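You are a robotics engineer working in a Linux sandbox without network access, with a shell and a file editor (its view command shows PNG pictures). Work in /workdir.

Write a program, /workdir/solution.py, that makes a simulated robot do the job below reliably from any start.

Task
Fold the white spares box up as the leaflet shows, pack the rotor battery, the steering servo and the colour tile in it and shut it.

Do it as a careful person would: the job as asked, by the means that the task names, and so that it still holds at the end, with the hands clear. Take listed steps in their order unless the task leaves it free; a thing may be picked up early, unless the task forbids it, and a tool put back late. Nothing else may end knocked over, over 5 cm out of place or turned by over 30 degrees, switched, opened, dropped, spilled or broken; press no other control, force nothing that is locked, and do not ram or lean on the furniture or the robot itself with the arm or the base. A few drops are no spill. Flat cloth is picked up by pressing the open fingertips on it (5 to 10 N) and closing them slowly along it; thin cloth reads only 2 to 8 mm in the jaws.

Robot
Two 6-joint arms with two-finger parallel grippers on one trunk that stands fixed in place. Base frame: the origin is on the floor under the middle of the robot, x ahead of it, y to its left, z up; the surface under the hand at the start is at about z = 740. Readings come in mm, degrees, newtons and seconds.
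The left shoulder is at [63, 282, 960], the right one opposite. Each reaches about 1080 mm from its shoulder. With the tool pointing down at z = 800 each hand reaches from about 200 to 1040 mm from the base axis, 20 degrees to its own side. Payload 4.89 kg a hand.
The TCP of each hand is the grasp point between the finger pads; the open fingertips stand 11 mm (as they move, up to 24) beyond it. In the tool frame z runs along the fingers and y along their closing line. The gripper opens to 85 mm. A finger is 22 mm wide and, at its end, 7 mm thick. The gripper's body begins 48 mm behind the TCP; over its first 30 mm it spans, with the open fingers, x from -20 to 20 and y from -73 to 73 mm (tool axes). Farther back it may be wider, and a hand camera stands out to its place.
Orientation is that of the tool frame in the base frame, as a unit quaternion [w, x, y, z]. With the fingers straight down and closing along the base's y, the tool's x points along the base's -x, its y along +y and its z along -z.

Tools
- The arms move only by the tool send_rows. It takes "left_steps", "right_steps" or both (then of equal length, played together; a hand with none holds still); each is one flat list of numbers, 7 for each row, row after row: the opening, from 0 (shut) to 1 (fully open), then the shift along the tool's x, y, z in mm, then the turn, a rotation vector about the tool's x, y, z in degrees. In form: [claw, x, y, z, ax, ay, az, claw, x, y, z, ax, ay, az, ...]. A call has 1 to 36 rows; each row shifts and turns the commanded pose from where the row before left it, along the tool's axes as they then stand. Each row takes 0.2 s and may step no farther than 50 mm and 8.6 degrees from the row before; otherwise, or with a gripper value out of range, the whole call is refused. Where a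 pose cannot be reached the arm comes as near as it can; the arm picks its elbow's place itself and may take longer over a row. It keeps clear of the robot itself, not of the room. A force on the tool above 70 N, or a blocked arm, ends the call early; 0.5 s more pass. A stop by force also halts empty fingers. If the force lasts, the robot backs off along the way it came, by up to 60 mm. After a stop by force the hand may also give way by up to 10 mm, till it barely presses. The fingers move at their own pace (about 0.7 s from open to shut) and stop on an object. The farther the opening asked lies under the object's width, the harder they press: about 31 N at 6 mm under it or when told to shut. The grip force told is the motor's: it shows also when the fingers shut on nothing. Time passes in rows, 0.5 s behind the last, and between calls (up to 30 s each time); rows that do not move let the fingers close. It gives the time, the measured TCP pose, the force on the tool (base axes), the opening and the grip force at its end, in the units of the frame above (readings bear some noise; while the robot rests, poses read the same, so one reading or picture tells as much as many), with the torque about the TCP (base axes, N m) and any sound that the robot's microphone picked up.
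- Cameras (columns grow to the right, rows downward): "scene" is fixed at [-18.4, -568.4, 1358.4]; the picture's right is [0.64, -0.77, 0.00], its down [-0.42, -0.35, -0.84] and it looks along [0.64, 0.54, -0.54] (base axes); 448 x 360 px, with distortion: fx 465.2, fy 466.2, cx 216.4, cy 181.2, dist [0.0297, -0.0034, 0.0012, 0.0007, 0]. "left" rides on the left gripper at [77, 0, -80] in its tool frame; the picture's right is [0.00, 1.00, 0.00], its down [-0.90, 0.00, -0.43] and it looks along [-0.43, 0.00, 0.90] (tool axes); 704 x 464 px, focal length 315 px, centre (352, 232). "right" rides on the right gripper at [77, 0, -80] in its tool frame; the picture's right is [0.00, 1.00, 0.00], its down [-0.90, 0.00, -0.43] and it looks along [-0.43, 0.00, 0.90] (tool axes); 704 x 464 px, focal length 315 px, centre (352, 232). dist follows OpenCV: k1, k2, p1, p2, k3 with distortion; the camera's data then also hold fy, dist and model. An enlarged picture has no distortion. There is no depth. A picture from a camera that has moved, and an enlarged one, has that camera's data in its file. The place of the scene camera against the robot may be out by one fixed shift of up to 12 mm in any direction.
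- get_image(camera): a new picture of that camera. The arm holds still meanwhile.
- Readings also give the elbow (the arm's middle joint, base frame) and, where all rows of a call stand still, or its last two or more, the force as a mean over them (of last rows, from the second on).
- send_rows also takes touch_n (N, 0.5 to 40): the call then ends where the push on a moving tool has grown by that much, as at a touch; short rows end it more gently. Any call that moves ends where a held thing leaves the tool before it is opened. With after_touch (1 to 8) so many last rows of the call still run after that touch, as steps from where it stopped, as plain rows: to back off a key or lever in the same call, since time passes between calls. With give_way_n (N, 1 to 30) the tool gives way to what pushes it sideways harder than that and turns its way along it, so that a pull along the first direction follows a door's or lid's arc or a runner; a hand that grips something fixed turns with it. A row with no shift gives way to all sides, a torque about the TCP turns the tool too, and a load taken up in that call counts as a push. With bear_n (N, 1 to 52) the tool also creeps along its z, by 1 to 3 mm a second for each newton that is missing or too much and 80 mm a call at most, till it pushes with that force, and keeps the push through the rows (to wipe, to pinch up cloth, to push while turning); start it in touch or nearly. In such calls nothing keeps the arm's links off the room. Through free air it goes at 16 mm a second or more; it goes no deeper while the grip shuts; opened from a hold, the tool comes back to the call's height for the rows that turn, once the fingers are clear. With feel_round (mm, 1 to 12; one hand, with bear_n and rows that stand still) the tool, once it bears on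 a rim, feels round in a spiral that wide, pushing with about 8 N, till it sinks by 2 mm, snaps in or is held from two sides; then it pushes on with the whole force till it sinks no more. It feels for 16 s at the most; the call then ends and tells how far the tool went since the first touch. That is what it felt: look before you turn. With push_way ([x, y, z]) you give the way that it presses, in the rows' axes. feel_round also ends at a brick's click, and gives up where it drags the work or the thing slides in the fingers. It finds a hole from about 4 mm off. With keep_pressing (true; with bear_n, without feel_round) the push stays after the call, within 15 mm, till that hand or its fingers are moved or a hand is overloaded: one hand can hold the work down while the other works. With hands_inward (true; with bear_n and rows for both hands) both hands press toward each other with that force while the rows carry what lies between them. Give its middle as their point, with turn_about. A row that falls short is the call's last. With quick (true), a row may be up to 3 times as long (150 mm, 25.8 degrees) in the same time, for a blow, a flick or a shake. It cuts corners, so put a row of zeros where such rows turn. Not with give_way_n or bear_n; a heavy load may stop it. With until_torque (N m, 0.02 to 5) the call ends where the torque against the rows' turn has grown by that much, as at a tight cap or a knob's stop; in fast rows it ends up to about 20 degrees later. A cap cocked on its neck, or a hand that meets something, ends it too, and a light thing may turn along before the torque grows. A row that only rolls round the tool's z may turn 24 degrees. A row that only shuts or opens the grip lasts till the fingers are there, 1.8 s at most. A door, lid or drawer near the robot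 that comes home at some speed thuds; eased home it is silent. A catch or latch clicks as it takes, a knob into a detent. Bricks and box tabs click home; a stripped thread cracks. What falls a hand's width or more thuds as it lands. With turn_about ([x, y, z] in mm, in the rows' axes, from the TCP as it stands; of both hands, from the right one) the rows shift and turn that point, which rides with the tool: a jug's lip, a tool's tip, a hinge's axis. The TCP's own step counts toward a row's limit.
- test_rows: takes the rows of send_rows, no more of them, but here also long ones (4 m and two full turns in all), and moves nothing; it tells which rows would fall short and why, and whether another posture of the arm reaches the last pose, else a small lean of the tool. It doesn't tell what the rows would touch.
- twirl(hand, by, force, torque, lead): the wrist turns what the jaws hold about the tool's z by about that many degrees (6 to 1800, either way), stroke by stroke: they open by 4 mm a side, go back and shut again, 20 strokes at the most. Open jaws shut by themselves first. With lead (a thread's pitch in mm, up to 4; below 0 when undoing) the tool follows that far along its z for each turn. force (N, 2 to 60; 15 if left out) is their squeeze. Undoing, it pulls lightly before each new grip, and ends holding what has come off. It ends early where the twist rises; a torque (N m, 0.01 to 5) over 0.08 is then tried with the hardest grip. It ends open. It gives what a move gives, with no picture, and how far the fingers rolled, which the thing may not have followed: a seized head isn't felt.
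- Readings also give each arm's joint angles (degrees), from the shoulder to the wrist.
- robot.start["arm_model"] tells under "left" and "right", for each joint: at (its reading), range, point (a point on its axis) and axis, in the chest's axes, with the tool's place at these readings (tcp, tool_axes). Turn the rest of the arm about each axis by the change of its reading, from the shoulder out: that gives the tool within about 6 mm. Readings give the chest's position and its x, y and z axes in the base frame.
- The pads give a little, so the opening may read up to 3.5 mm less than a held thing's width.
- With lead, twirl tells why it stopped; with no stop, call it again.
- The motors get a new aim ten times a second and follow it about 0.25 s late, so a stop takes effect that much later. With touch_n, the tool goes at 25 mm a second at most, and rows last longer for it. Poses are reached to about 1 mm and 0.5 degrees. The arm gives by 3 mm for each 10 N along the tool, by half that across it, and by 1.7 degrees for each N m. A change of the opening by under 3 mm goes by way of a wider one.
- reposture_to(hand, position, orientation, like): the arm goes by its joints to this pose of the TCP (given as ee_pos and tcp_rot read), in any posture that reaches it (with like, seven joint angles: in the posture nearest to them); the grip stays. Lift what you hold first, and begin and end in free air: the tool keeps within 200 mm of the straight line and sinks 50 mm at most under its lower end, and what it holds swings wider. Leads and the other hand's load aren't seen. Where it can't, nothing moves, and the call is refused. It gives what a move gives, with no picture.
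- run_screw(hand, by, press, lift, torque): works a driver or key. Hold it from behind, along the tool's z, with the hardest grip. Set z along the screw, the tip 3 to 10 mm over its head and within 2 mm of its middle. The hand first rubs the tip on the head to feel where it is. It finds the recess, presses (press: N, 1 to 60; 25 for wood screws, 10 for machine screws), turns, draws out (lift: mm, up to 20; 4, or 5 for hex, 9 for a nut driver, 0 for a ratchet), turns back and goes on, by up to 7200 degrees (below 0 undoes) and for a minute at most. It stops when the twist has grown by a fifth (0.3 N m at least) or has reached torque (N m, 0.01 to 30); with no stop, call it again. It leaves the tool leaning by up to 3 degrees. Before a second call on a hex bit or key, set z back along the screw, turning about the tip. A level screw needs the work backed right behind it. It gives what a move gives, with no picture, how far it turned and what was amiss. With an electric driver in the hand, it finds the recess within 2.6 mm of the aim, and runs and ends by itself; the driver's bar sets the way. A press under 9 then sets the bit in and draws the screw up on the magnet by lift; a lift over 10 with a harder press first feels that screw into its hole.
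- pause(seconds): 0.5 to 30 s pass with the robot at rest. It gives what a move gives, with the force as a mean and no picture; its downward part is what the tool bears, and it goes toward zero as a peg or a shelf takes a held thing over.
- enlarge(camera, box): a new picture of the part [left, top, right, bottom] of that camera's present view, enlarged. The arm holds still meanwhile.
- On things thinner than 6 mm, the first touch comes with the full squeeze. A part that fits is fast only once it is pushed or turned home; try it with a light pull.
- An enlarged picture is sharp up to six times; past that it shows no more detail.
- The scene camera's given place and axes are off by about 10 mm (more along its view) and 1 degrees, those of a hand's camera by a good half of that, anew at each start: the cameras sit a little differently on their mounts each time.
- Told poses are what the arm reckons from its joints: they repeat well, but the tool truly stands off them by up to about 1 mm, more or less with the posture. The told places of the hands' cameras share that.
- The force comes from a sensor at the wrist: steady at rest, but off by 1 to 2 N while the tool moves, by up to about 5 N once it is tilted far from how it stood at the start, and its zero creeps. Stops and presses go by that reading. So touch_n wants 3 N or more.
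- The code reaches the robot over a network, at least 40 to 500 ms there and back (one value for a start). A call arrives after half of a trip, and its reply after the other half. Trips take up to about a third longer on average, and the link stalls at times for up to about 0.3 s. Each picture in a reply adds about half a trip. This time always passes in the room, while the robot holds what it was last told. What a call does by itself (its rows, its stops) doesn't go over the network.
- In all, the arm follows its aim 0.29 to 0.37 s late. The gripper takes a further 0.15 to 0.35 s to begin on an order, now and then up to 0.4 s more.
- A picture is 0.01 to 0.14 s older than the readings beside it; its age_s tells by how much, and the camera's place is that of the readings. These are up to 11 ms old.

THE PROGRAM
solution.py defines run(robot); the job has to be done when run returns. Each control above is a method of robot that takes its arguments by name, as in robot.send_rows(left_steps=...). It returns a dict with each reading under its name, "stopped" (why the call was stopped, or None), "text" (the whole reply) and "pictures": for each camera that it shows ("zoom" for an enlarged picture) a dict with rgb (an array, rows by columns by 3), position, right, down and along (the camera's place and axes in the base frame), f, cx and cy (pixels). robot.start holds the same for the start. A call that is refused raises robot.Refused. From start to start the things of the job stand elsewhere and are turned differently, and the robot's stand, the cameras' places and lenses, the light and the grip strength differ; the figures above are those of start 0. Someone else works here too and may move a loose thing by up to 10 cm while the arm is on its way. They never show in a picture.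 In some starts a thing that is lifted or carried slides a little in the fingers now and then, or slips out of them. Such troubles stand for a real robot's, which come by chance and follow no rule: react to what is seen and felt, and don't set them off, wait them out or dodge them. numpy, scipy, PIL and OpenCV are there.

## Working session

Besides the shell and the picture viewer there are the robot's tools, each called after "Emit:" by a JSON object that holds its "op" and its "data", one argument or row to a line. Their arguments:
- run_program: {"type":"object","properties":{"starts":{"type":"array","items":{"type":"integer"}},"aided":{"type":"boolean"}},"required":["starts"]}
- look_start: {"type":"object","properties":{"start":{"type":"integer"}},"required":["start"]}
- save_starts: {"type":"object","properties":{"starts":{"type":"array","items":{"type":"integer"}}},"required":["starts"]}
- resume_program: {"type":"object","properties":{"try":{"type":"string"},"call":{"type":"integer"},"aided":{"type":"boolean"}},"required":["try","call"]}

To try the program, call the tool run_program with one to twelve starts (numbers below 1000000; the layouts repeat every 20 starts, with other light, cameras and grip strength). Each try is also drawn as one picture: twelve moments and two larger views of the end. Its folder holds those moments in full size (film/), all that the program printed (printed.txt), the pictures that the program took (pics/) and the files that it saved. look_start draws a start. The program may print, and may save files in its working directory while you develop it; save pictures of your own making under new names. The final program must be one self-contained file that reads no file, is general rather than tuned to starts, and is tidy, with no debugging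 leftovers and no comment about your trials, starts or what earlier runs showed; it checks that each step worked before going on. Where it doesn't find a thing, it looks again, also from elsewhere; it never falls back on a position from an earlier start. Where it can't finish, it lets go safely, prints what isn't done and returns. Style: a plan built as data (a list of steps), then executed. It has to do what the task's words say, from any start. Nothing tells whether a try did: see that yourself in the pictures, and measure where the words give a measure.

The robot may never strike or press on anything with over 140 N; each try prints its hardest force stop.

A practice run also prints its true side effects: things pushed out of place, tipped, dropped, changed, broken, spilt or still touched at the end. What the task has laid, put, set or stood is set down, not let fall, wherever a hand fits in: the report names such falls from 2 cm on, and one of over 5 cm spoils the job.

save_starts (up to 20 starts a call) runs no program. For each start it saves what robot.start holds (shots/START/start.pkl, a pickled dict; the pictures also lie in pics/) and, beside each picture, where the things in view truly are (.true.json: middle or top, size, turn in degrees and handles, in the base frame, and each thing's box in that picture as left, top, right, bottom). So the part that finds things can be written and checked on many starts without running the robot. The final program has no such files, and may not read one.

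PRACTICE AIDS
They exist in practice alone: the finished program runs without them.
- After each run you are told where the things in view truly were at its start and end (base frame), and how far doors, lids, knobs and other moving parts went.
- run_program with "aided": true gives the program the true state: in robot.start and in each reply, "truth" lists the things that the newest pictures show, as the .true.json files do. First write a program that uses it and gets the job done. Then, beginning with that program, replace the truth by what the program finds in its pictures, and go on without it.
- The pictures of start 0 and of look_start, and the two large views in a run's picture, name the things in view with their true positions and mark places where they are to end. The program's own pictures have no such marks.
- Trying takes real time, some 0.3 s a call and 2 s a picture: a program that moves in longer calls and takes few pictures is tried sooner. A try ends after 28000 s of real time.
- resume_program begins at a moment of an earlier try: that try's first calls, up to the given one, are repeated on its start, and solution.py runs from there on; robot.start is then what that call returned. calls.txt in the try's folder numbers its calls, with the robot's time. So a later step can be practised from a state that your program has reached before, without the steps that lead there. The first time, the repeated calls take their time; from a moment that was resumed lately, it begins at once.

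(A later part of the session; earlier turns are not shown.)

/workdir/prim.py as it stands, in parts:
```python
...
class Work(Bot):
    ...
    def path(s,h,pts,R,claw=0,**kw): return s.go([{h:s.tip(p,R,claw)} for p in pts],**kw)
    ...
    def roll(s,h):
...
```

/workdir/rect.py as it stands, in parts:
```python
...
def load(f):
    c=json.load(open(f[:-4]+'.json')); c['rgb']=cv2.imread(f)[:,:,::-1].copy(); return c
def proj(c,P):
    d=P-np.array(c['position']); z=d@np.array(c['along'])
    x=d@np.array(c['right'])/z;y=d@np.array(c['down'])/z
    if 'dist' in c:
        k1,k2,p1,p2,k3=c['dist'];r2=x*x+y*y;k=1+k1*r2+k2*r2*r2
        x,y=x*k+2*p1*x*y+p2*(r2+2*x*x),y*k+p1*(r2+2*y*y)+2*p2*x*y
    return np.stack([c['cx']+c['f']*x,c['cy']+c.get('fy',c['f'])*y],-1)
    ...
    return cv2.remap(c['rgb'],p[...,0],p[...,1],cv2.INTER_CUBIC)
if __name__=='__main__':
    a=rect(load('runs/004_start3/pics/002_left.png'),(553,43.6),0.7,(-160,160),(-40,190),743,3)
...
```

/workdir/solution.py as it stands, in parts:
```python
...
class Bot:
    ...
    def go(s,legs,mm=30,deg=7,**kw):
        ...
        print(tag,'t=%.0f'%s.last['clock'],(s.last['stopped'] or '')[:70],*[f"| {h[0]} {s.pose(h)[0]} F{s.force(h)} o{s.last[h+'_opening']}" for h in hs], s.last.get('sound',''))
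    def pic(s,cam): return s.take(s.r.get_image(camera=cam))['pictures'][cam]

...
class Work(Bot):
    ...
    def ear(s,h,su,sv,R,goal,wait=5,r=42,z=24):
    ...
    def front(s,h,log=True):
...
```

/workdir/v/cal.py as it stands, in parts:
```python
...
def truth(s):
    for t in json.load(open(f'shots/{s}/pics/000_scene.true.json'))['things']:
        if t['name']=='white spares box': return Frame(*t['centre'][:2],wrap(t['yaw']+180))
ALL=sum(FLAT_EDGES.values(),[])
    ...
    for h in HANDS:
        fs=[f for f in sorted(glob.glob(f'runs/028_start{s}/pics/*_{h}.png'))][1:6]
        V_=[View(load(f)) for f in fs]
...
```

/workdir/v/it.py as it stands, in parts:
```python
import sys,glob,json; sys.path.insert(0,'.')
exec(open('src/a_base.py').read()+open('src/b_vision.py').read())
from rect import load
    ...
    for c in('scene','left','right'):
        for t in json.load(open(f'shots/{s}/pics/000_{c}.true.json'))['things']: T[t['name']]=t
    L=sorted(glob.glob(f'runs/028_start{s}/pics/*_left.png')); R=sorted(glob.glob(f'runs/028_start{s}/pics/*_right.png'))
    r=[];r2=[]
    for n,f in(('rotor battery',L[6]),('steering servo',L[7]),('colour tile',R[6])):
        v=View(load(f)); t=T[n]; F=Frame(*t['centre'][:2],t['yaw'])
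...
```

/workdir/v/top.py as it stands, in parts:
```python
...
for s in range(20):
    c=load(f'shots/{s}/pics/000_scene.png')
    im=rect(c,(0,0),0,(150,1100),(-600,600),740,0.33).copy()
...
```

View /workdir/v/a.png

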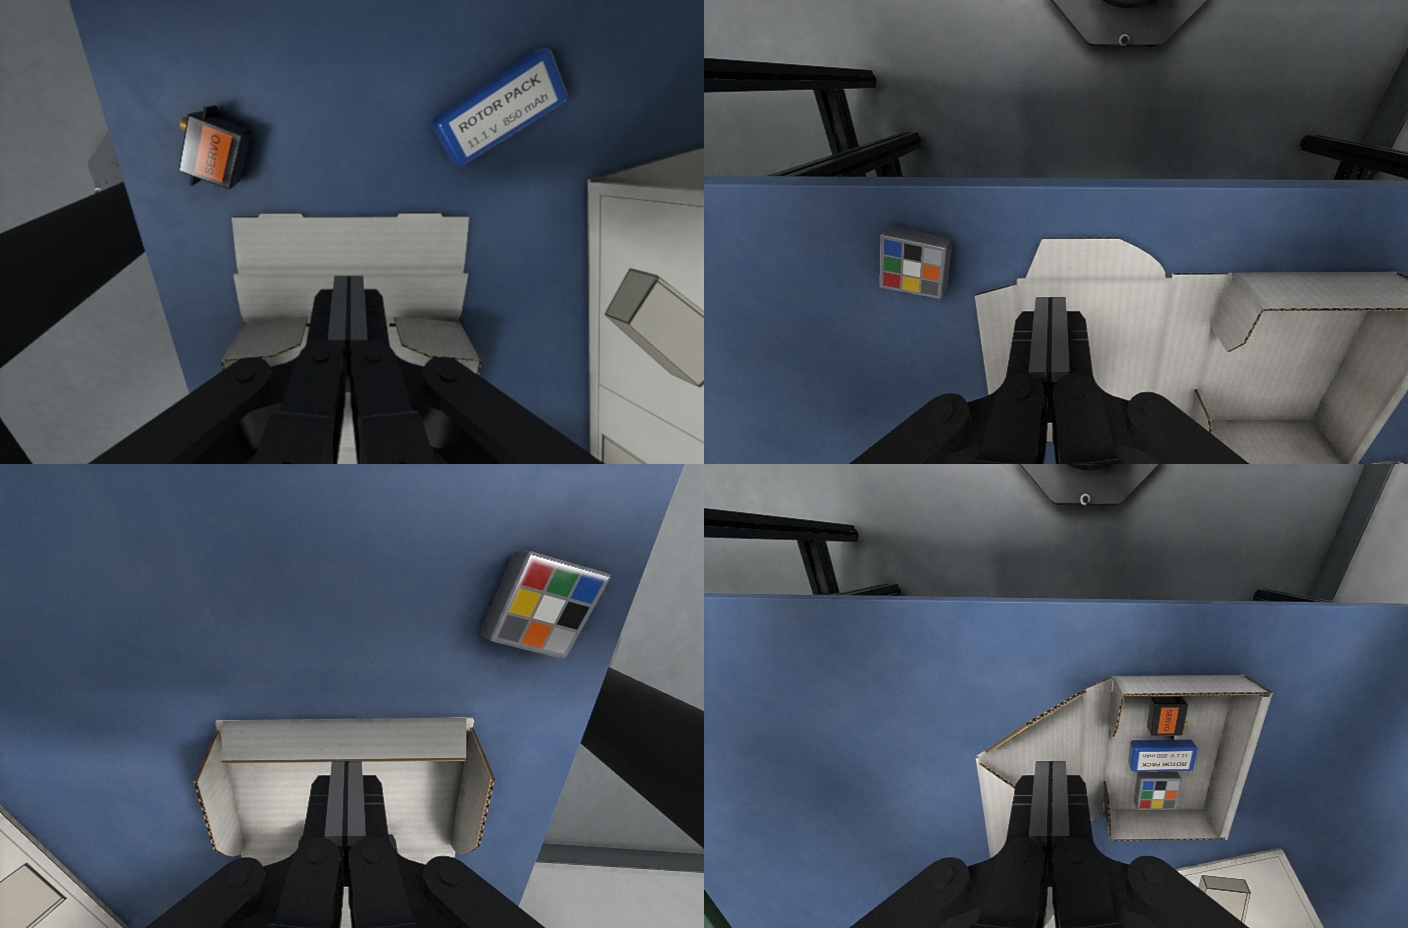

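```bash
cd /workdir && cat > src/a_base.py <<'EOF'
"""Fold a mailer box from its flat blank, pack three spares in it and shut it.

Box frame: the origin lies on the table under the middle of the box's floor,
v points to the front wall, u along the front wall away from the robot, z up.
Lengths are in mm, angles in degrees and forces in newtons.
"""
import math
from collections import namedtuple

import cv2
import numpy as np
from scipy.optimize import least_squares
from scipy.spatial.transform import Rotation

HANDS = ('left', 'right')
U, V, Z = np.eye(3)
TABLE_Z = 740.0


class Trouble(Exception):
    """A step did not come out as it should."""


def require(condition, complaint):
    if not condition:
        raise Trouble(complaint)


def sind(a):
    return np.sin(np.radians(a))


def cosd(a):
    return np.cos(np.radians(a))


def turn(axis, degrees):
    return Rotation.from_rotvec(np.asarray(axis, float) * np.radians(degrees)).as_matrix()


def wrap(angle, period=360):
    return (angle + period / 2) % period - period / 2


def point(u, v, z=0.0):
    return np.array([u, v, z], float)


def at_height(p, z):
    return point(p[0], p[1], z)


class Frame:
    """A place and a heading on the table."""

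    def __init__(self, x, y, yaw):
        self.x, self.y, self.yaw = float(x), float(y), float(yaw)
        self.origin = point(x, y, TABLE_Z)
        self.axes = turn(Z, yaw)

    def world(self, points):
        return self.origin + np.asarray(points, float) @ self.axes.T

    def local(self, points):
        return (np.asarray(points, float) - self.origin) @ self.axes

    def moved(self, du, dv, dyaw=0.0):
        x, y, _ = self.world((du, dv, 0))
        return Frame(x, y, self.yaw + dyaw)

    def toward(self, other, share):
        return Frame(*(np.array([self.x, self.y, self.yaw]) * (1 - share)
                       + np.array([other.x, other.y, other.yaw]) * share))

    def gap(self, other):
        """About how far the two frames put the same thing apart."""
        return math.hypot(self.x - other.x, self.y - other.y) + 2 * abs(self.yaw - other.yaw)


BASE = Frame(0, 0, 0)


# ---------------------------------------------------------------- the box

CARD = 3.0
WALL_HEIGHT = 50.0


class Panel(namedtuple('Panel', 'hinge out up length cut')):
    """A panel that lies along out when flat and along up when folded square.

    cut gives the ends of a cut edge of it, each as (from the hinge, along the hinge).
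    """

    def along(self, angle):
        return cosd(angle) * self.out + sind(angle) * self.up

    def outside(self, angle):
        return self.along(angle - 90)

    def face(self, angle, radius):
        return self.hinge + radius * self.along(angle) + CARD / 2 * self.outside(angle)

    def cut_edge(self, angle):
        radius, aside = np.linspace(*self.cut, 40).T
        return self.hinge + np.outer(radius, self.along(angle)) + np.outer(aside, np.abs(np.cross(self.out, self.up)))


FAR, NEAR, FRONT, BACK = 1, -1, 1, -1
SIDES = {s: Panel(point(96.5 * s, -25, 1.5), s * U, Z, 45.5, ((46, -40), (46, 20))) for s in (FAR, NEAR)}
EARS = {(s, e): Panel(point(96.5 * s, 68.4 * e, 24), e * V, -s * U, 54, ((12, 21.7), (34, 21.7)))
        for s in (FAR, NEAR) for e in (FRONT, BACK)}
WINGS = {s: Panel(point(92 * s, -203, 1.5), s * U, Z, 39, ((38.6, -22), (38.6, 30))) for s in (FAR, NEAR)}
FLAP = Panel(point(0, -251.7, 1.5), -V, Z, 38.5, ((37.8, -65), (37.8, 65)))
FRONT_WALL = Panel(point(0, 71.5, 1.5), V, Z, 47.1, None)
BACK_WALL = Panel(point(0, -71.5, 1.5), -V, Z, 47.1, None)


def lid_panel(wall, lid):
    """The lid's frame with the back wall and the lid at these angles: hinge, length axis, inner normal."""
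    hinge = BACK_WALL.hinge + BACK_WALL.length * BACK_WALL.along(wall)
    return hinge, BACK_WALL.along(wall + lid), BACK_WALL.along(wall + lid + 90)


def raised_wing(side, wall, lid):
    """A wing with the lid off the table; its hinge point is 92 mm along the lid."""
    hinge, along, inward = lid_panel(wall, lid)
    return Panel(hinge + 92 * along + 92 * side * U, side * U, inward, 39, None)


# Edges of the half with u > 0 that show against the table, from front to back: (height, start, end).
EDGES = {
    'flat front': [(3, (0, 169.9), (32, 169.9)), (3, (38, 172.8), (67, 172.8)), (3, (73, 169.8), (88, 169.8)),
                   (3, (90.3, 167.5), (92.7, 131.5))],
    'flat sides': [(3, (101, 127.7), (129, 127.7)), (3, (131.7, 125.6), (139.5, 109.6)),
                   (3, (140.5, 104), (140.5, 73)), (3, (142.5, 65), (142.5, -65)),
                   (3, (140.7, -72), (140.7, -100)), (3, (140.1, -103.6), (132.1, -120.1)),
                   (3, (130, -122.4), (114, -122.4))],
    'flat wings': [(3, (130.6, -171), (130.6, -227)), (3, (128.9, -230), (95.9, -242.7))],
    'flat flap': [(3, (86.1, -253.7), (76, -287.6)), (3, (73, -289.5), (0, -289.5))],
    'front rim': [(50, (0, 73), (90, 73))],
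    'side rims': [(47.5, (97, 60), (97, -60))],
}
BLANK = ('flat front', 'flat sides', 'flat wings', 'flat flap')
HALF_OUTLINE = [(0, 172), (90, 172), (95, 128), (131, 128), (141, 107), (142, -102), (131, -122), (95, -123),
                (118, -142), (131, -167), (131, -229), (92, -245), (86, -251), (75, -290), (0, -290)]
OUTLINE = np.array([point(u, v) for u, v in HALF_OUTLINE] + [point(-u, v) for u, v in HALF_OUTLINE[-2:0:-1]])


def edge_points(names, spacing=5.0):
    """Points along the named edges of both halves, with their outward normals."""
    points, normals = [], []
    for z, a, b in (edge for name in names for edge in EDGES[name]):
        a, b = point(*a, z), point(*b, z)
        length = np.linalg.norm(b - a)
        count = max(2, round(length / spacing))
        for mirror in ((1, 1, 1), (-1, 1, 1)):
            points += [(a + (b - a) * (k + 0.5) / count) * mirror for k in range(count)]
            normals += [np.cross(Z, b - a) / length * mirror] * count
    return np.array(points), np.array(normals)
EOF
cat > src/b_vision.py <<'EOF'


# ---------------------------------------------------------------- seeing

def blueness(rgb):
    return (rgb[..., 2] - rgb[..., 0]) / (rgb[..., 2] + rgb[..., 0] + 10)


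def grid(us, vs, z):
    return np.stack(np.broadcast_arrays(us[None, :], vs[:, None], float(z)), -1)


class View:
    """A picture with its camera; mount is the correction to the told camera pose (shift, turn)."""

    def __init__(self, picture, mount=None):
        self.picture = picture
        self.rgb = np.asarray(picture['rgb'], np.float32)
        self.mount = np.zeros(6) if mount is None else mount
        sample = self.rgb[::3, ::3]
        hue = blueness(sample)
        table = (hue > 0.12) & (hue < 0.42)
        self.table_hue, self.table_red = (np.median(hue[table]), np.median(sample[table][:, 0])) if table.any() else (0.2, 60)
        card = self.is_card(sample)
        self.card_hue = np.median(hue[card]) if card.any() else self.table_hue - 0.25

    def is_table(self, rgb):
        return np.abs(blueness(rgb) - self.table_hue) < 0.09

    def is_card(self, rgb):
        return (np.abs(blueness(rgb) - self.table_hue + 0.28) < 0.15) & (rgb[..., 0] > 1.3 * self.table_red)

    def camera(self):
        told = np.array([self.picture[k] for k in ('right', 'down', 'along')], float).T
        axes = told @ Rotation.from_rotvec(np.radians(self.mount[3:])).as_matrix()
        return np.array(self.picture['position'], float) + told @ self.mount[:3], axes

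    def project(self, points):
        place, axes = self.camera()
        q = (points - place) @ axes
        depth = np.maximum(q[..., 2], 1e-3)
        x, y = q[..., 0] / depth, q[..., 1] / depth
        pic = self.picture
        if pic.get('dist') is not None:
            k1, k2, p1, p2, k3 = pic['dist']
            r2 = np.minimum(x * x + y * y, 2.0)
            k = 1 + r2 * (k1 + r2 * (k2 + r2 * k3))
            x, y = (x * k + 2 * p1 * x * y + p2 * (r2 + 2 * x * x),
                    y * k + 2 * p2 * x * y + p1 * (r2 + 2 * y * y))
        return np.stack([pic['cx'] + pic['f'] * x - 0.5, pic['cy'] + (pic.get('fy') or pic['f']) * y - 0.5], -1)

    def unproject(self, pixels, heights):
        """Where the rays of a hand camera's pixels are at these heights over the table."""
        place, axes = self.camera()
        pic = self.picture
        rays = np.c_[(pixels + 0.5 - (pic['cx'], pic['cy'])) / pic['f'], np.ones(len(pixels))] @ axes.T
        return place + rays * ((TABLE_Z + heights - place[2]) / rays[:, 2])[:, None]

    def colours(self, points):
        """The colours at a grid of world points; NaN outside the picture."""
        pixels = np.clip(self.project(points), -9, 9999).astype(np.float32)
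        return cv2.remap(self.rgb, pixels[..., 0], pixels[..., 1], cv2.INTER_LINEAR,
                         borderMode=cv2.BORDER_CONSTANT, borderValue=(math.nan,) * 3)


def match_box(view, guess, names, shift, swing, cell=3.0, aside=7.0):
    """Searches round the guess for the pose with card inside and table outside the named edges."""
    points, normals = edge_points(names, 9.0)
    n, middle = int(shift / cell), int((shift + 330) / cell)
    axis = np.arange(-middle, middle + 1) * cell
    layers = {}
    for z in set(points[:, 2]):
        rgb = view.colours(guess.world(grid(axis, axis, z)))
        layers[z] = view.is_card(rgb), view.is_table(rgb)
    best = (-1.0, guess)
    for yaw in sorted(np.arange(-swing, swing + 1, 2.0), key=abs):
        inner, outer = (np.rint((points + sign * aside * normals) @ turn(Z, yaw).T / cell).astype(int) + middle - n
                        for sign in (-1, 1))
        score = np.zeros((2 * n + 1, 2 * n + 1), np.float32)
        for z, (i, j, _), (k, m, _) in zip(points[:, 2], inner, outer):
            card, table = layers[z]
            score += card[j:j + 2 * n + 1, i:i + 2 * n + 1] & table[m:m + 2 * n + 1, k:k + 2 * n + 1]
        score = cv2.GaussianBlur(score, (0, 0), 1.2) / len(points)
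        row, column = np.unravel_index(score.argmax(), score.shape)
        if score[row, column] > best[0]:
            best = (score[row, column], guess.moved((column - n) * cell, (row - n) * cell, yaw))
    return best


def find_edges(view, frame, points, normals, reach):
    """Seeks the step from card to table near each point; gives the pixels and the points that have one."""
    step, half = 0.25, 10
    along = np.arange(-reach - 2 * half * step, reach + 2 * half * step + 1e-6, step)
    rgb = view.colours(frame.world(points[:, None] + along[None, :, None] * normals[:, None]))
    seen = np.isfinite(rgb).all((1, 2))
    rgb = np.nan_to_num(rgb)
    fall = -np.gradient(cv2.GaussianBlur(rgb[..., 0], (19, 1), 3), axis=1)
    smooth = cv2.blur(rgb, (half + 1, 1))
    inner, outer = np.roll(smooth, half + 3, 1), np.roll(smooth, -half - 3, 1)
    fits = (blueness(outer) - blueness(inner) > 0.12) & (inner[..., 0] > 1.3 * outer[..., 0] + 5)
    score = (fall * fits)[:, 2 * half:-2 * half]
    best = score.argmax(1) + 2 * half
    a, b, c = (fall[np.arange(len(points)), best + k] for k in (-1, 0, 1))
    found = seen & (score.max(1) > 0) & (b >= a) & (b >= c)
    shift = along[best] + step * (a - c) / (2 * np.minimum(a - 2 * b + c, -1e-6))
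    return view.project(frame.world(points + shift[:, None] * normals))[found], points[found], normals[found]


def edge_errors(view, frame, pixels, points, normals):
    """How far the found edges lie outside the modelled ones."""
    return ((frame.local(view.unproject(pixels, points[:, 2])) - points) * normals).sum(1)


def fit_box(views, guess, names, mounts=()):
    """Fits the box's pose, and the given camera mounts in place, to the edges in the views.

    Gives None unless every view bears the result out both along and across the box.
    """
    points, normals = edge_points(names)

    def unpack(x):
        for k, mount in enumerate(mounts):
            mount[:] = x[3 + 6 * k:9 + 6 * k]
        return guess.moved(*x[:3])

    def errors(x):
        frame = unpack(x)
        return np.concatenate([edge_errors(view, frame, *edges) for view, edges in zip(views, found)] + [x * doubt])

    doubt = np.r_[0.02, 0.02, 0.05, [0.1, 0.1, 0.1, 1, 1, 1] * len(mounts)]
    x = np.concatenate([np.zeros(3), *mounts])
    for reach in (16, 8, 4, 2.5) if mounts else (9, 4, 2.5):
        found = [find_edges(view, unpack(x), points, normals, reach) for view in views]
        x = least_squares(errors, x, loss='soft_l1' if reach > 5 else 'cauchy', f_scale=reach / 5).x
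    frame = unpack(x)
    for view, edges in zip(views, found):
        agreeing = np.abs(edges[2][np.abs(edge_errors(view, frame, *edges)) < 2.0])
        if min((agreeing[:, 0] > 0.8).sum(), (agreeing[:, 1] > 0.8).sum()) < 8:
            return None
    return frame


def edge_angle(view, frame, edge_at, angles):
    """The angle at which edge_at(angle) lies on the brown line of a cut edge, or None if at none."""
    rgb = view.colours(frame.world(np.array([edge_at(a) for a in angles])))
    brown = np.clip(view.card_hue - np.nan_to_num(blueness(rgb), nan=1.0), 0, 0.2).mean(1)
    best = brown.argmax()
    return float(angles[best]) if brown[best] > 0.03 + np.median(brown) else None


def table_shows(view, frame, us, vs):
    """Whether the table lies bare over this patch of the box frame."""
    return view.is_table(view.colours(frame.world(grid(np.linspace(*us, 20), np.linspace(*vs, 20), 0)))).mean() > 0.7


def deep_blue(view, rgb):
    return blueness(rgb) > view.table_hue + 0.16


def orange(view, rgb):
    return (blueness(rgb) < view.card_hue - 0.3) & (np.abs(rgb[..., 1] / (rgb[..., 0] + 1) - 0.5) < 0.2)


def coloured(view, rgb):
    green = rgb[..., 1] > 1.25 * np.maximum(rgb[..., 0], rgb[..., 2]) + 3
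    return green | deep_blue(view, rgb) | (blueness(rgb) < view.card_hue - 0.3)


def black(view, rgb):
    return (rgb.max(-1) < 0.9 * view.table_red) & (blueness(rgb) < view.table_hue - 0.1)


def grey(view, rgb):
    return (blueness(rgb) < view.table_hue - 0.1) & (rgb[..., 0] > 0.9 * view.table_red)


# A mark is a patch of colour by which a spare is known; a solid one covers its sides too.
Mark = namedtuple('Mark', 'test height solid size')
Spare = namedtuple('Spare', 'name length width marks spot yaw')
BATTERY = Spare('rotor battery', 75, 35, (Mark(deep_blue, 19, True, (74, 34)), Mark(deep_blue, 34, True, (74, 20))),
                (0, -6), -90)
SERVO = Spare('steering servo', 54, 42, (Mark(orange, 20, False, (35, 21)), Mark(black, 19, True, (44, 38))),
              (-53, -8), 0)
TILE = Spare('colour tile', 50, 50, (Mark(coloured, 18, False, (42, 42)), Mark(grey, 17, True, (50, 50))),
             (53, -8), 0)
SPARES = (BATTERY, SERVO, TILE)


def find_mark(view, mark, around, span, bottom=0.0):
    """The place and long axis of the patch that fits the mark best within span of a place, or None."""
    xs, ys = (np.arange(c - span, c + span + 1.0) for c in (around.x, around.y))
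    top = bottom + mark.height
    rgb = cv2.blur(view.colours(BASE.world(grid(xs, ys, top))), (1, 1))
    mask = cv2.medianBlur(mark.test(view, rgb).astype(np.uint8), 3)
    mask = cv2.morphologyEx(mask, cv2.MORPH_CLOSE, np.ones((5, 5), np.uint8))
    camera = BASE.local(view.camera()[0]) - (xs[0], ys[0], 0)
    best = (7.0, None)
    for contour in cv2.findContours(mask, cv2.RETR_EXTERNAL, cv2.CHAIN_APPROX_SIMPLE)[0]:
        hull = cv2.convexHull(contour)[:, 0].astype(np.float32)
        if cv2.contourArea(hull) < 300:
            continue
        if mark.solid:
            foot = camera[:2] + (hull - camera[:2]) * (camera[2] - bottom - 2) / (camera[2] - top)
            area, hull = cv2.intersectConvexConvex(hull, foot.astype(np.float32))
            if area < 300:
                continue
        (x, y), (a, b), yaw = cv2.minAreaRect(hull)
        misfit = max(abs(max(a, b) + 1 - mark.size[0]), abs(min(a, b) + 1 - mark.size[1]))
        if misfit < best[0]:
            best = (misfit, Frame(xs[0] + x, ys[0] + y, wrap(yaw + 90 * (b > a), 180)))
    return best[1]


class TableMap:
    """Where the table lies bare, and how far each place is from its rim and from what stands on it."""
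    CELL = 3.0
    XS, YS = np.arange(100, 1100, CELL), np.arange(-750, 750, CELL)

    def __init__(self, views, box, spares):
        cells = BASE.world(grid(self.XS, self.YS, 0))
        bare = np.any([view.is_table(view.colours(cells)) for view in views], 0).astype(np.uint8)
        bare = cv2.morphologyEx(bare, cv2.MORPH_OPEN, np.ones((3, 3), np.uint8))
        loose = cv2.fillPoly(np.zeros_like(bare), [self.index(box.world(OUTLINE))], 1)
        for spare in spares:
            cv2.circle(loose, tuple(self.index(spare.origin).tolist()), int(42 / self.CELL), 1, -1)
        loose = cv2.dilate(loose, np.ones((5, 5), np.uint8))
        labels = cv2.connectedComponents(bare | loose)[1]
        bare &= labels == labels[tuple(self.index(box.origin)[::-1])]
        top = cv2.fillConvexPoly(np.zeros_like(bare), cv2.convexHull(cv2.findNonZero(bare)), 1)
        self.inside = self.distance(top) - self.distance(1 - top)
        taken = ((self.inside > 20) & (bare == 0) & (loose == 0)).astype(np.uint8)
        self.clear = self.distance(1 - cv2.morphologyEx(taken, cv2.MORPH_OPEN, np.ones((5, 5), np.uint8)))

    def distance(self, mask):
        return cv2.distanceTransform(mask, cv2.DIST_L2, 5) * self.CELL

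    def index(self, points):
        cells = np.rint((np.asarray(points)[..., :2] - (self.XS[0], self.YS[0])) / self.CELL)
        return np.clip(cells, 0, (len(self.XS) - 1, len(self.YS) - 1)).astype(np.int32)

    def read(self, layer, points):
        cells = self.index(points)
        return layer[cells[..., 1], cells[..., 0]]
EOF
sed -i 's/rgb = cv2.blur(view.colours(BASE.world(grid(xs, ys, top))), (1, 1))/rgb = view.colours(BASE.world(grid(xs, ys, top)))/' src/b_vision.py
cat > v/t1.py <<'EOF'
import sys,glob,json,time; sys.path.insert(0,'.')
exec(open('src/a_base.py').read()+open('src/b_vision.py').read())
from rect import load
np.set_printoptions(precision=1,suppress=True,linewidth=170)
def things(s):
    T={}
    for c in('scene','left','right'):
        for t in json.load(open(f'shots/{s}/pics/000_{c}.true.json'))['things']: T[t['name']]=t
    return T
def truth(s):
    t=things(s)['white spares box']; return Frame(*t['centre'][:2],wrap(t['yaw']+180))
def d(a,b,per=360): return None if a is None else np.r_[b.local(a.origin)[:2],wrap(a.yaw-b.yaw,per)]
if __name__=='__main__':
  for s in range(20):
    t0=time.time(); v=View(load(f'shots/{s}/pics/000_scene.png')); sc,f=match_box(v,Frame(550,0,0),BLANK,300,50,cell=4,aside=9)
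    print(s,round(float(sc),2),d(f,truth(s)),round(time.time()-t0,1),end=' | ' if s%3<2 else '\n')
  print(); ims=[]
  for s in(5,7,10,11,15,8):
    M={h:np.zeros(6) for h in HANDS}
    VS={h:[View(load(f),M[h]) for f in sorted(glob.glob(f'runs/028_start{s}/pics/*_{h}.png'))[1:]] for h in HANDS}
    sc,g=match_box(VS['left'][2],truth(s).moved(30,-20,4),BLANK,60,10)
    views=VS['left'][:4]+VS['right'][:4]
    f=fit_box(views,g,BLANK,list(M.values())); print(s,round(float(sc),2),d(g,truth(s)),d(f,truth(s)),[d(fit_box([VS[h][4]],g,BLANK),truth(s)) for h in HANDS])
    sp=[]
    for S in SPARES:
        t=things(s)[S.name]; tf=Frame(*t['centre'][:2],t['yaw']); sp.append(tf)
        for m in S.marks:
            r=[d(find_mark(v,m,BASE.moved(550,0),600),tf,90 if S is TILE else 180) for v in VS['left']+VS['right']]
            print('   ',S.name[:6],m.test.__name__,*['-' if x is None else str(x.round().astype(int).tolist()).replace(' ','') for x in r])
    T=TableMap(views,f,sp)
    im=np.stack([np.clip(T.clear*3,0,255),np.clip(T.inside*3+60,0,255),(T.clear==0)*255],-1).astype(np.uint8).copy()
    cv2.polylines(im,[T.index(f.world(OUTLINE))],True,(0,0,0)); ims.append(im.transpose(1,0,2)[::-1,::-1])
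  cv2.imwrite('v/a.png',np.vstack([np.hstack(ims[:3]),np.hstack(ims[3:])]))
EOF
python3 v/t1.py
```

```text
0 0.67 [15.4 26.1 -1. ] 0.1 | 1 0.73 [-9.8 -8.6 -2. ] 0.1 | 2 0.73 [19.1 -0.3  1. ] 0.1
3 0.9 [-3.1 -7.9  1. ] 0.1 | 4 0.8 [ 19. -20.  -1.] 0.1 | 5 0.74 [-15.3  -8.5   0. ] 0.1
6 0.72 [-15.1   6.    1. ] 0.1 | 7 0.63 [ 1.9 35.3 -1. ] 0.1 | 8 0.52 [ -9.9 -31.4   0. ] 0.1
9 0.8 [10.4 20.8  1. ] 0.1 | 10 0.5 [13.  -1.5  0. ] 0.1 | 11 0.67 [-31.7 -38.1   2. ] 0.1
12 0.89 [1.6 3.2 1. ] 0.1 | 13 0.79 [ -0.4 -16.8  -2. ] 0.1 | 14 0.79 [-10.2   3.5   1. ] 0.1
15 0.66 [  8.9 -18.2   0. ] 0.1 | 16 0.8 [-12.5  -1.9   0. ] 0.1 | 17 0.82 [-17.9 -20.1   1. ] 0.1
18 0.66 [-2.8 -3.2  1. ] 0.1 | 19 0.85 [-21.3 -22.3   0. ] 0.1 | 
5 0.76 [10.8 -3.3  0. ] [ 1.4 -0.8 -0.1] [array([ 1.1, -0.4, -0.1]), array([ 0.9, -0.9, -0.1])]
    rotor  deep_blue [5,12,-22] - [4,13,-19] - - [0,0,0] - - - [5,14,-21] - - -
    rotor  deep_blue - - - - - - - - - - - - -
    steeri orange [1,-5,-2] [1,-5,-2] - [1,-5,-2] [1,-5,-2] [-1,-5,-2] [0,-4,3] [4,-5,-2] - [3,-6,-2] - [4,-5,1] -
    steeri black - - - - - - [-2,-1,-2] - - - - - -
    colour coloured - - - [-681,-68,0] [-686,-89,32] - - - - - - - -
    colour grey - - - - - - - [0,1,0] - [0,0,-1] [5,-1,-8] [1,0,-1] [0,0,0]
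7 0.8 [ 1.6 -0.9  0. ] [-0.5  0.1 -0.3] [array([-0.8,  0.1, -0.3]), array([-0.4,  0.2, -0.3])]
    rotor  deep_blue [1,1,0] - [3,0,0] - [3,-1,0] [0,0,-1] - - - - - - -
    rotor  deep_blue - - - - - - - - - - - - -
    steeri orange [1,-6,0] - [2,-5,-1] [2,-5,0] [2,-6,0] [0,-7,-1] [0,-5,0] - [3,-5,0] [3,-5,0] - - -
    steeri black - - [1,-1,5] [1,-2,-87] - [0,-5,0] [-1,-3,0] - - - - - -
    colour coloured - - - - - - - - - - - - [1,0,-1]
    colour grey - - - - - - - [1,-1,-1] - - - - [1,0,0]
10 0.68 [ 1.8 -3.9  0. ] [-0.6  0.2 -0.2] [array([-0.7, -0.1, -0.2]), array([-0.5,  1. , -0.1])]
    rotor  deep_blue [0,1,0] - [-1,4,0] [-1,8,5] [-6,13,21] [1,0,0] - - - - - - -
    rotor  deep_blue - - [-2,11,0] - - - - - - - - - -
    steeri orange [1,-7,0] - - [3,-8,0] - [0,-7,0] [0,-5,0] - - - - - -
    steeri black - - - [0,-6,-2] - - [-1,-2,0] - - - - - -
    colour coloured - - - - - - - - - - - - -
    colour grey - [2,4,-2] [2,3,-1] - - - - [2,0,1] [0,-1,0] - - - [-1,-1,0]
11 0.55 [ 11.4 -12.3   0. ] [ 0.2 -0.6  0.6] [array([ 0.1, -0.7,  0.5]), array([ 0.1, -0.4,  0.7])]
    rotor  deep_blue [0,-2,0] - - [-5,-14,-22] [-1,-4,-2] [1,-1,0] - - [-6,-15,-21] - - - -
    rotor  deep_blue [-2,-4,-1] - - - - - - - - - - - -
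    steeri orange [0,-4,1] - [0,-3,0] [0,-3,0] [0,-3,0] [1,-5,0] [-1,-5,0] - [0,-3,0] [0,-3,0] - - -
    steeri black [-2,-1,3] - [0,1,0] [1,-2,12] [0,-2,10] - [-2,-3,1] - - [0,-2,12] - - -
    colour coloured - - - - - - - - - - - - -
    colour grey - - - - - - - [2,-2,-1] - - - [2,-2,-1] [1,0,-1]
15 0.57 [-4.4 -1.4  0. ] [0.7 0.6 0.1] [array([0.4, 0.8, 0.1]), array([0.2, 0.2, 0.1])]
    rotor  deep_blue [1,1,0] - [3,5,-6] [8,13,-23] [2,2,0] [0,1,0] - - [8,14,-24] - - - -
    rotor  deep_blue - - - - - - - - - - - - -
    steeri orange [-1,-5,1] [0,-6,0] - - [1,-6,1] [-2,-5,0] [0,-4,1] [0,-5,0] - [-4,-6,2] - [0,-7,1] -
    steeri black - [4,0,-12] - - - - [-1,0,1] [0,-3,1] - - - [0,-4,-1] -
    colour coloured - - - - - - - - - - - - -
    colour grey - - - - - - - [-1,-1,-1] - - - - [0,-1,1]
8 0.65 [ 2.2 -9.9  0. ] [0.7 0.4 0.2] [array([0.1, 0.7, 0.3]), array([0.3, 0.1, 0.2])]
    rotor  deep_blue [0,1,0] - [-1,1,0] [-1,1,0] [-1,2,1] [1,-1,0] - - [-8,13,25] [-1,1,0] - - -
    rotor  deep_blue [-1,5,0] - - - - - - - - - - - -
    steeri orange [-1,-6,1] - [-1,-8,1] [0,-6,1] [-1,-8,1] [-1,-6,1] [0,-5,1] - [2,-12,19] [0,-7,1] - - -
    steeri black [-269,-62,14] - [0,-5,1] [-1,-2,1] [-1,-5,0] - [-1,-2,1] - - - - - -
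    colour coloured - - - - - - - - - - - - -
    colour grey - - - - - - - [1,0,-1] - - - - [0,0,0]
```

View /workdir/v/a.png

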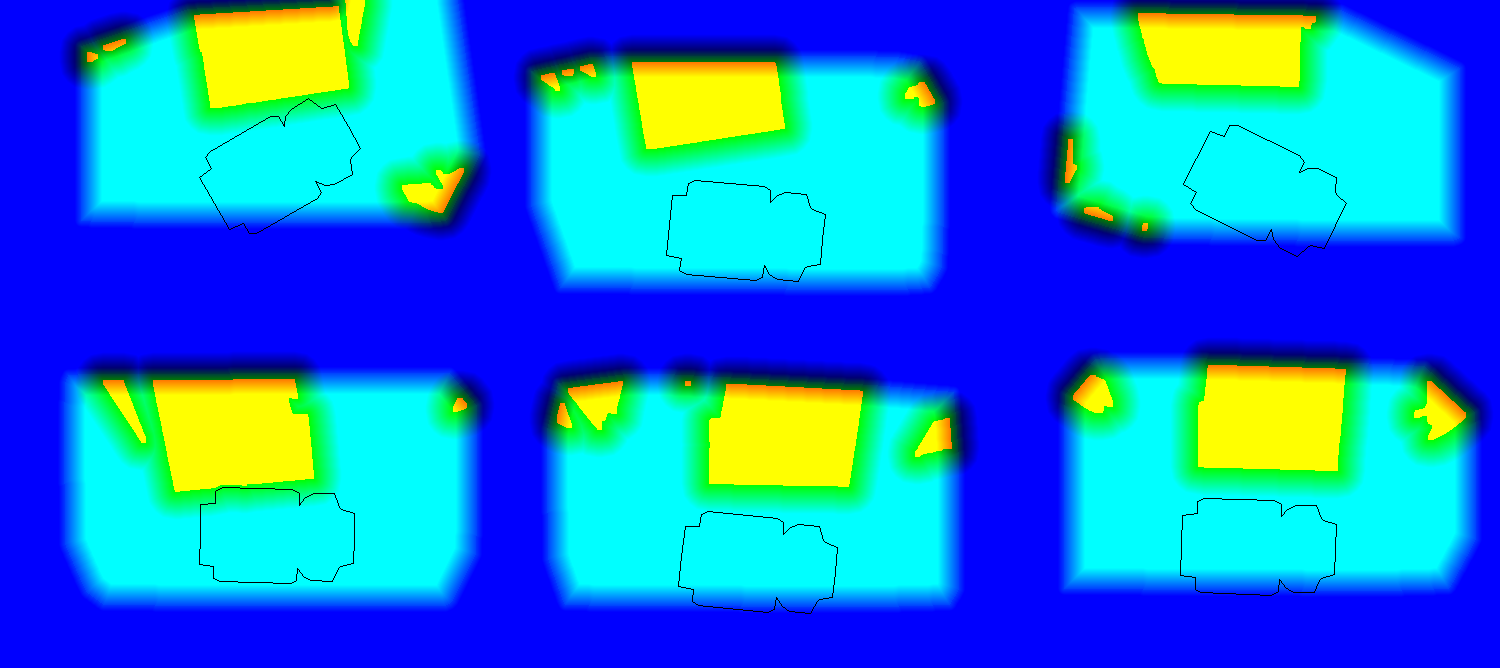

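```bash
cd /workdir && python3 - <<'EOF'
s=open('src/b_vision.py').read()
a=s.index('def deep_blue'); b=s.index('class TableMap')
s=s[:a]+'''def deep_blue(view, rgb):
    return blueness(rgb) > view.table_hue + 0.16


def orange(view, rgb):
    return (blueness(rgb) < view.card_hue - 0.3) & (np.abs(rgb[..., 1] / (rgb[..., 0] + 1) - 0.5) < 0.2)


def green(view, rgb):
    return rgb[..., 1] > 1.2 * np.maximum(rgb[..., 0], rgb[..., 2]) + 3


def coloured(view, rgb):
    return green(view, rgb) | deep_blue(view, rgb) | (blueness(rgb) < view.card_hue - 0.3)


def black(view, rgb):
    return (rgb.max(-1) < 0.9 * view.table_red) & (blueness(rgb) < view.table_hue - 0.1)


def grey(view, rgb):
    return (blueness(rgb) < view.table_hue - 0.1) & (rgb[..., 0] > 0.9 * view.table_red)


# A mark is a patch by which a spare is known: its colour, a colour that must show in it, its height,
# whether it covers the spare's sides too, and its size. The second mark is for a spare that has tipped over.
Mark = namedtuple('Mark', 'colour telltale height solid size')
Spare = namedtuple('Spare', 'name length width marks spot yaw')
BATTERY = Spare('rotor battery', 75, 35, (Mark(deep_blue, deep_blue, 19, True, (74, 34)),
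                                          Mark(deep_blue, deep_blue, 34, True, (74, 20))), point(0, -6), -90)
SERVO = Spare('steering servo', 54, 42, (Mark(orange, orange, 20, False, (35, 21)),
                                         Mark(black, black, 19, True, (44, 38))), point(-53, -8), 0)
TILE = Spare('colour tile', 50, 50, (Mark(coloured, green, 18, False, (42, 42)),
                                     Mark(grey, grey, 17, True, (50, 50))), point(53, -8), 0)
SPARES = (BATTERY, SERVO, TILE)


def find_mark(view, mark, around, span, bottom=0.0):
    """The place and long axis of the patch that fits the mark best within span of a place, or None."""
    xs, ys = (np.arange(c - span, c + span + 1.0) for c in (around.x, around.y))
    top = bottom + mark.height
    rgb = view.colours(BASE.world(grid(xs, ys, top)))
    mask = cv2.medianBlur(mark.colour(view, rgb).astype(np.uint8), 3)
    count, labels, boxes, _ = cv2.connectedComponentsWithStats(cv2.dilate(mask, np.ones((5, 5), np.uint8)))
    camera = BASE.local(view.camera()[0]) - (xs[0], ys[0], 0)
    best = (7.0, None)
    for label, (left, upper, width, height, area) in enumerate(boxes):
        window = np.s_[upper:upper + height, left:left + width]
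        if label == 0 or area < 400 or max(width, height) > 130:
            continue
        patch = (labels[window] == label) & (mask[window] > 0)
        if (patch & mark.telltale(view, rgb[window])).sum() < 40:
            continue
        hull = (cv2.convexHull(cv2.findNonZero(patch.astype(np.uint8)))[:, 0] + (left, upper)).astype(np.float32)
        if mark.solid:
            foot = camera[:2] + (hull - camera[:2]) * (camera[2] - bottom - 2) / (camera[2] - top)
            area, hull = cv2.intersectConvexConvex(hull, foot.astype(np.float32))
            if area < 300:
                continue
        (x, y), (a, b), yaw = cv2.minAreaRect(hull)
        misfit = max(abs(max(a, b) + 1 - mark.size[0]), abs(min(a, b) + 1 - mark.size[1]))
        if misfit < best[0]:
            best = (misfit, Frame(xs[0] + x, ys[0] + y, wrap(yaw + 90 * (b > a), 180)))
    return best[1]


'''+s[b:]
s=s.replace("count, labels, boxes, _ =","_, labels, boxes, _ =")
open('src/b_vision.py','w').write(s)
EOF
sed -i 's/m.test.__name__/m.colour.__name__/' v/t1.py; python3 v/t1.py | grep coloured
```

```text
    colour coloured - - - - - - - [-3,1,-4] - [-3,0,-2] - [-3,0,-1] [0,0,-1]
    colour coloured - - - - - - - - - - - - [1,0,-1]
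    colour coloured - - - - - - - - [2,-2,-2] - - - [-1,-1,-1]
    colour coloured - - - - - - - [2,0,-2] - [2,1,-2] - [2,1,-1] [1,0,-1]
    colour coloured - - - - - - - [1,-1,0] - [2,-1,-2] - [2,-1,0] [0,-1,0]
    colour coloured - - - - - - - - - - - - [0,0,-1]
```

```bash
cd /workdir && cat > src/c_arms.py <<'EOF'


# ---------------------------------------------------------------- moving

Pose = namedtuple('Pose', 'place axes claw')
JAW = 85.0
BLADE = 11.0
CAMERA = point(77, 0, -80)


def pointing(yaw=0.0, lean=0.0, toward=V):
    """The tool's axes with the fingers down, turned by yaw, and the hand leaning toward a direction.

    At yaw 0 the jaws close along v and the camera is on the robot's side; at -90 it is toward the front.
    """
    return turn(np.cross(Z, toward), lean) @ turn(Z, yaw) @ np.diag([-1.0, 1.0, -1.0])


def tip_length(claw):
    """How far the fingertips stand beyond the TCP at this opening."""
    return math.sqrt(57.5 ** 2 - (claw * JAW / 2 - 5.6) ** 2) - 33.2


def angle_between(a, b):
    return math.degrees(Rotation.from_matrix(a.T @ b).magnitude())


class Arms:
    """Turns poses in the base frame into rows, and keeps track of what the hands were last told."""

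    def __init__(self, robot):
        self.robot = robot
        self.readings = dict(robot.start)
        self.aim = {hand: self.measured(hand) for hand in HANDS}

    def call(self, control, **arguments):
        try:
            reply = getattr(self.robot, control)(**arguments)
        except self.robot.Refused as refusal:
            raise Trouble(f'{control} was refused: {refusal}') from refusal
        self.readings.update(reply)
        return reply

    def opening(self, hand):
        return self.readings[hand + '_opening']

    def measured(self, hand):
        w, x, y, z = self.readings[hand + '_tcp_rot']
        return Pose(np.array(self.readings[hand + '_ee_pos'], float), Rotation.from_quat([x, y, z, w]).as_matrix(),
                    float(np.clip(self.opening(hand) / JAW, 0, 1)))

    def take_measured(self, hand):
        self.aim[hand] = self.measured(hand)._replace(claw=self.aim[hand].claw)

    def settle(self, hand):
        """In free air, believes the readings where they differ from what the hand was told."""
        aim, measured = self.aim[hand], self.measured(hand)
        if np.linalg.norm(aim.place - measured.place) > 1.5 or angle_between(aim.axes, measured.axes) > 0.8:
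            self.take_measured(hand)

    def divide(self, legs, mm, degrees):
        """The pose of each moving hand after every row of the legs."""
        now = {hand: self.aim[hand] for hand in HANDS if any(hand in leg for leg in legs)}
        poses = []
        for leg in legs:
            goal = {**now, **leg}
            count = max(1, *(math.ceil(max(np.linalg.norm(goal[h].place - now[h].place) / mm,
                                           angle_between(now[h].axes, goal[h].axes) / degrees) - 1e-6) for h in now))
            for share in np.arange(1, count + 1) / count:
                poses.append({h: Pose(now[h].place + share * (goal[h].place - now[h].place),
                                      now[h].axes @ Rotation.from_rotvec(
                                          share * Rotation.from_matrix(now[h].axes.T @ goal[h].axes).as_rotvec()).as_matrix(),
                                      goal[h].claw) for h in now})
            now = goal
        return poses

    def move(self, legs, mm=30.0, degrees=7.0, may_stop=False, **options):
        """Runs through the legs, each a dict of hand to pose; tells why it stopped early, where it may."""
        poses = self.divide(legs, mm, degrees)
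        for first in range(0, len(poses), 36):
            steps, aim = {hand + '_steps': [] for hand in poses[0]}, dict(self.aim)
            for row in poses[first:first + 36]:
                for hand, pose in row.items():
                    back = aim[hand].axes.T
                    steps[hand + '_steps'] += [float(pose.claw), *(back @ (pose.place - aim[hand].place)).tolist(),
                                               *np.degrees(Rotation.from_matrix(back @ pose.axes).as_rotvec()).tolist()]
                    aim[hand] = pose
            reply = self.call('send_rows', **steps, **options)
            self.aim = aim
            short = 'short' in reply['text']
            if reply['stopped'] or short:
                for hand in HANDS:
                    self.take_measured(hand)
                require(not short, 'a pose was out of reach')
                require(may_stop or 'touch_n' in options, f'the move was stopped: {reply["stopped"]}')
                return reply['stopped']
        return None

    def bear(self, hand, force):
        """Presses straight down with this force and keeps pressing while the other hand works."""
        aim = self.aim[hand]
        self.call('send_rows', **{hand + '_steps': [aim.claw, 0, 0, 0, 0, 0, 0] * 4}, bear_n=force,
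                  keep_pressing=True, push_way=(aim.axes.T @ -Z).tolist())
        self.take_measured(hand)
EOF
cat > src/d_job.py <<'EOF'


# ---------------------------------------------------------------- working

Hold = namedtuple('Hold', 'hand spot axes worker lookout')
FLOOR_BY_LEFT = Hold('left', point(0, 30), pointing(-90, 22, V), 'right', point(-90, -130, 300))
FLOOR_BY_RIGHT = Hold('right', point(0, -25), pointing(90, 22, -V), 'left', point(-90, 140, 300))
LID_BY_LEFT = Hold('left', point(0, -148), pointing(-90, 22, V), 'right', point(-90, -270, 300))
TRAY_BY_LEFT = Hold('left', point(0, 10), pointing(-90, 25, V), 'right', point(-90, -140, 340))

PARKED = {'left': point(-40, 330, 270), 'right': point(-40, -400, 270)}
SURVEY = {'left': [(point(-100, -20, 330), 0), (point(0, -130, 330), 90), (point(0, 150, 330), -90), (point(-90, 240, 350), 0)],
          'right': [(point(-100, -70, 330), 0), (point(0, 40, 330), -90), (point(0, -270, 330), 90), (point(-90, -320, 350), 0)]}
SEARCH = [point(x, y, 380) for y in (150, -150, 400, -400) for x in (400, 600)]
# Where the closed fingers go down to the table beside the blank.
LANES = np.array([point(*p) for p in ((0, 186), (158, -25), (-158, -25), (147, -203), (-147, -203), (0, -306))])
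LANE_ROOM = 22.0
GRIP_HEIGHT = 6.0


def spare_gap(spare, place, points):
    """How near the nearest of the world points comes to the spare's footprint."""
    beyond = np.abs(place.local(points)[..., :2]) - (spare.length / 2 + 3, spare.width / 2 + 3)
    return np.linalg.norm(np.maximum(beyond, 0), axis=-1).min()


def dense_outline():
    ends = np.roll(OUTLINE, -1, 0)
    return np.concatenate([np.linspace(a, b, int(np.linalg.norm(b - a) / 12) + 1, endpoint=False)
                           for a, b in zip(OUTLINE, ends)])


class Job:
    """What is known of the things on the table, and the moves that the steps are made of."""

    def __init__(self, robot):
        self.arms = Arms(robot)
        self.box = Frame(500, 40, 0)
        self.edges = set(BLANK)
        self.mounts = {hand: np.zeros(6) for hand in HANDS}
        self.level = {hand: 0.0 for hand in HANDS}
        self.table = None
        self.places = {}
        self.headroom = 110.0
        self.holding = None
        self.carried = None

    # Fingertip moves in the box frame.

    def pose(self, tip, axes, claw=0.0):
        axes = self.box.axes @ axes
        return Pose(self.box.world(tip) - axes[:, 2] * tip_length(claw), axes, claw)

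    def tip(self, hand):
        pose = self.arms.measured(hand)
        return self.box.local(pose.place + pose.axes[:, 2] * tip_length(pose.claw))

    def force(self, hand):
        return np.array(self.arms.readings[hand + '_force']) @ self.box.axes

    def trace(self, hand, tips, axes, claw=0.0, **options):
        return self.arms.move([{hand: self.pose(tip, axes, claw)} for tip in tips], **options)

    def shift(self, hand, by, **options):
        aim = self.arms.aim[hand]
        return self.arms.move([{hand: aim._replace(place=aim.place + self.box.axes @ by)}], **options)

    def grip(self, hand, claw):
        self.arms.move([{hand: self.arms.aim[hand]._replace(claw=claw)}], may_stop=True)

    def wait(self, seconds):
        self.arms.call('pause', seconds=seconds)

    def rise(self, hand):
        if self.holding and self.holding.hand == hand:
            self.holding = None
        missing = self.headroom - self.tip(hand)[2]
        if missing > 15:
            self.shift(hand, Z * missing, may_stop=True)
        self.arms.settle(hand)

    def fly(self, hand, goal):
        """Brings the hand to a pose over the top of everything."""
        self.rise(hand)
        now = self.arms.aim[hand]
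        above = goal._replace(place=at_height(goal.place, max(goal.place[2], TABLE_Z + self.headroom + 24)))
        legs = [above, goal] if above.place[2] > goal.place[2] else [goal]
        yaws = [math.degrees(math.atan2(-pose.axes[1, 0], -pose.axes[0, 0])) for pose in (now, goal)]
        if abs(yaws[0] - yaws[1]) > 150:
            legs.insert(0, Pose((now.place + above.place) / 2, pointing(np.mean(yaws)), goal.claw))
        self.arms.move([{hand: leg} for leg in legs], mm=40, degrees=8.4)

    def travel(self, hand, tip, axes, claw=0.0):
        self.fly(hand, self.pose(tip, axes, claw))

    def park(self, hand):
        self.travel(hand, PARKED[hand], pointing(), 1.0)

    def touch_down(self, hand, expected, slack=5.0):
        """Lowers the hand till it touches at about the expected height; gives that height, or None if it met nothing."""
        approach = expected + slack - self.tip(hand)[2]
        if approach < -1:
            require(not self.shift(hand, Z * approach, mm=5, touch_n=6), 'something is in the way of the hand')
        if self.shift(hand, Z * (expected - 4.5 - self.tip(hand)[2]), mm=1.5, touch_n=3):
            return self.tip(hand)[2]
        return None

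    # Looking.

    def snap(self, hand):
        return View(self.arms.call('get_image', camera=hand)['pictures'][hand], self.mounts[hand])

    def look(self, hand, camera, yaw=0.0):
        axes = self.box.axes @ pointing(yaw)
        self.fly(hand, Pose(self.box.world(camera) - axes @ CAMERA, axes, 1.0))
        return self.snap(hand)

    def relocate(self, hand, camera):
        """Measures the box's pose anew, wherever it has got to; gives the view."""
        for aside in (0 * U, 40 * Z + 30 * U, 80 * Z - 20 * U):
            view = self.look(hand, camera + aside)
            near, guess = match_box(view, self.box, self.edges, 6, 2)
            wide, elsewhere = match_box(view, self.box, self.edges, 135, 40)
            found = fit_box([view], elsewhere if wide > 1.4 * near else self.box, self.edges)
            if found:
                moved, self.box = found.gap(self.box), found
                if moved < 25:
                    return view
        raise Trouble('the box was not to be seen')

    def spot_spare(self, spare, view, around=None, span=450, bottom=0.0):
        """Notes and gives the spare's place if the view shows it."""
        for mark in spare.marks:
            place = find_mark(view, mark, around or self.box, span, bottom)
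            if place and (mark is spare.marks[0] or self.clear_of_others(spare, place)):
                self.places[spare] = place
                return place
        return None

    def clear_of_others(self, spare, place):
        off_leaflet = self.table is None or self.table.read(self.table.clear, place.origin) > 10
        on_table = self.table is None or self.table.read(self.table.inside, place.origin) > 0
        return off_leaflet and on_table and all(spare_gap(other, there, place.origin) > 5
                                                for other, there in self.places.items() if other != spare)

    def hand_for(self, place):
        return 'left' if self.box.local(place.origin)[1] > -90 else 'right'

    def make_way(self, hand):
        """Moves the other hand aside, unless it is holding the box."""
        other = HANDS[hand == 'left']
        if not self.holding and np.linalg.norm(self.tip(other) - PARKED[other]) > 60:
            self.park(other)

    def find_spare(self, spare):
        """Looks at the spare from straight above, searching the table if it has gone; gives its place."""
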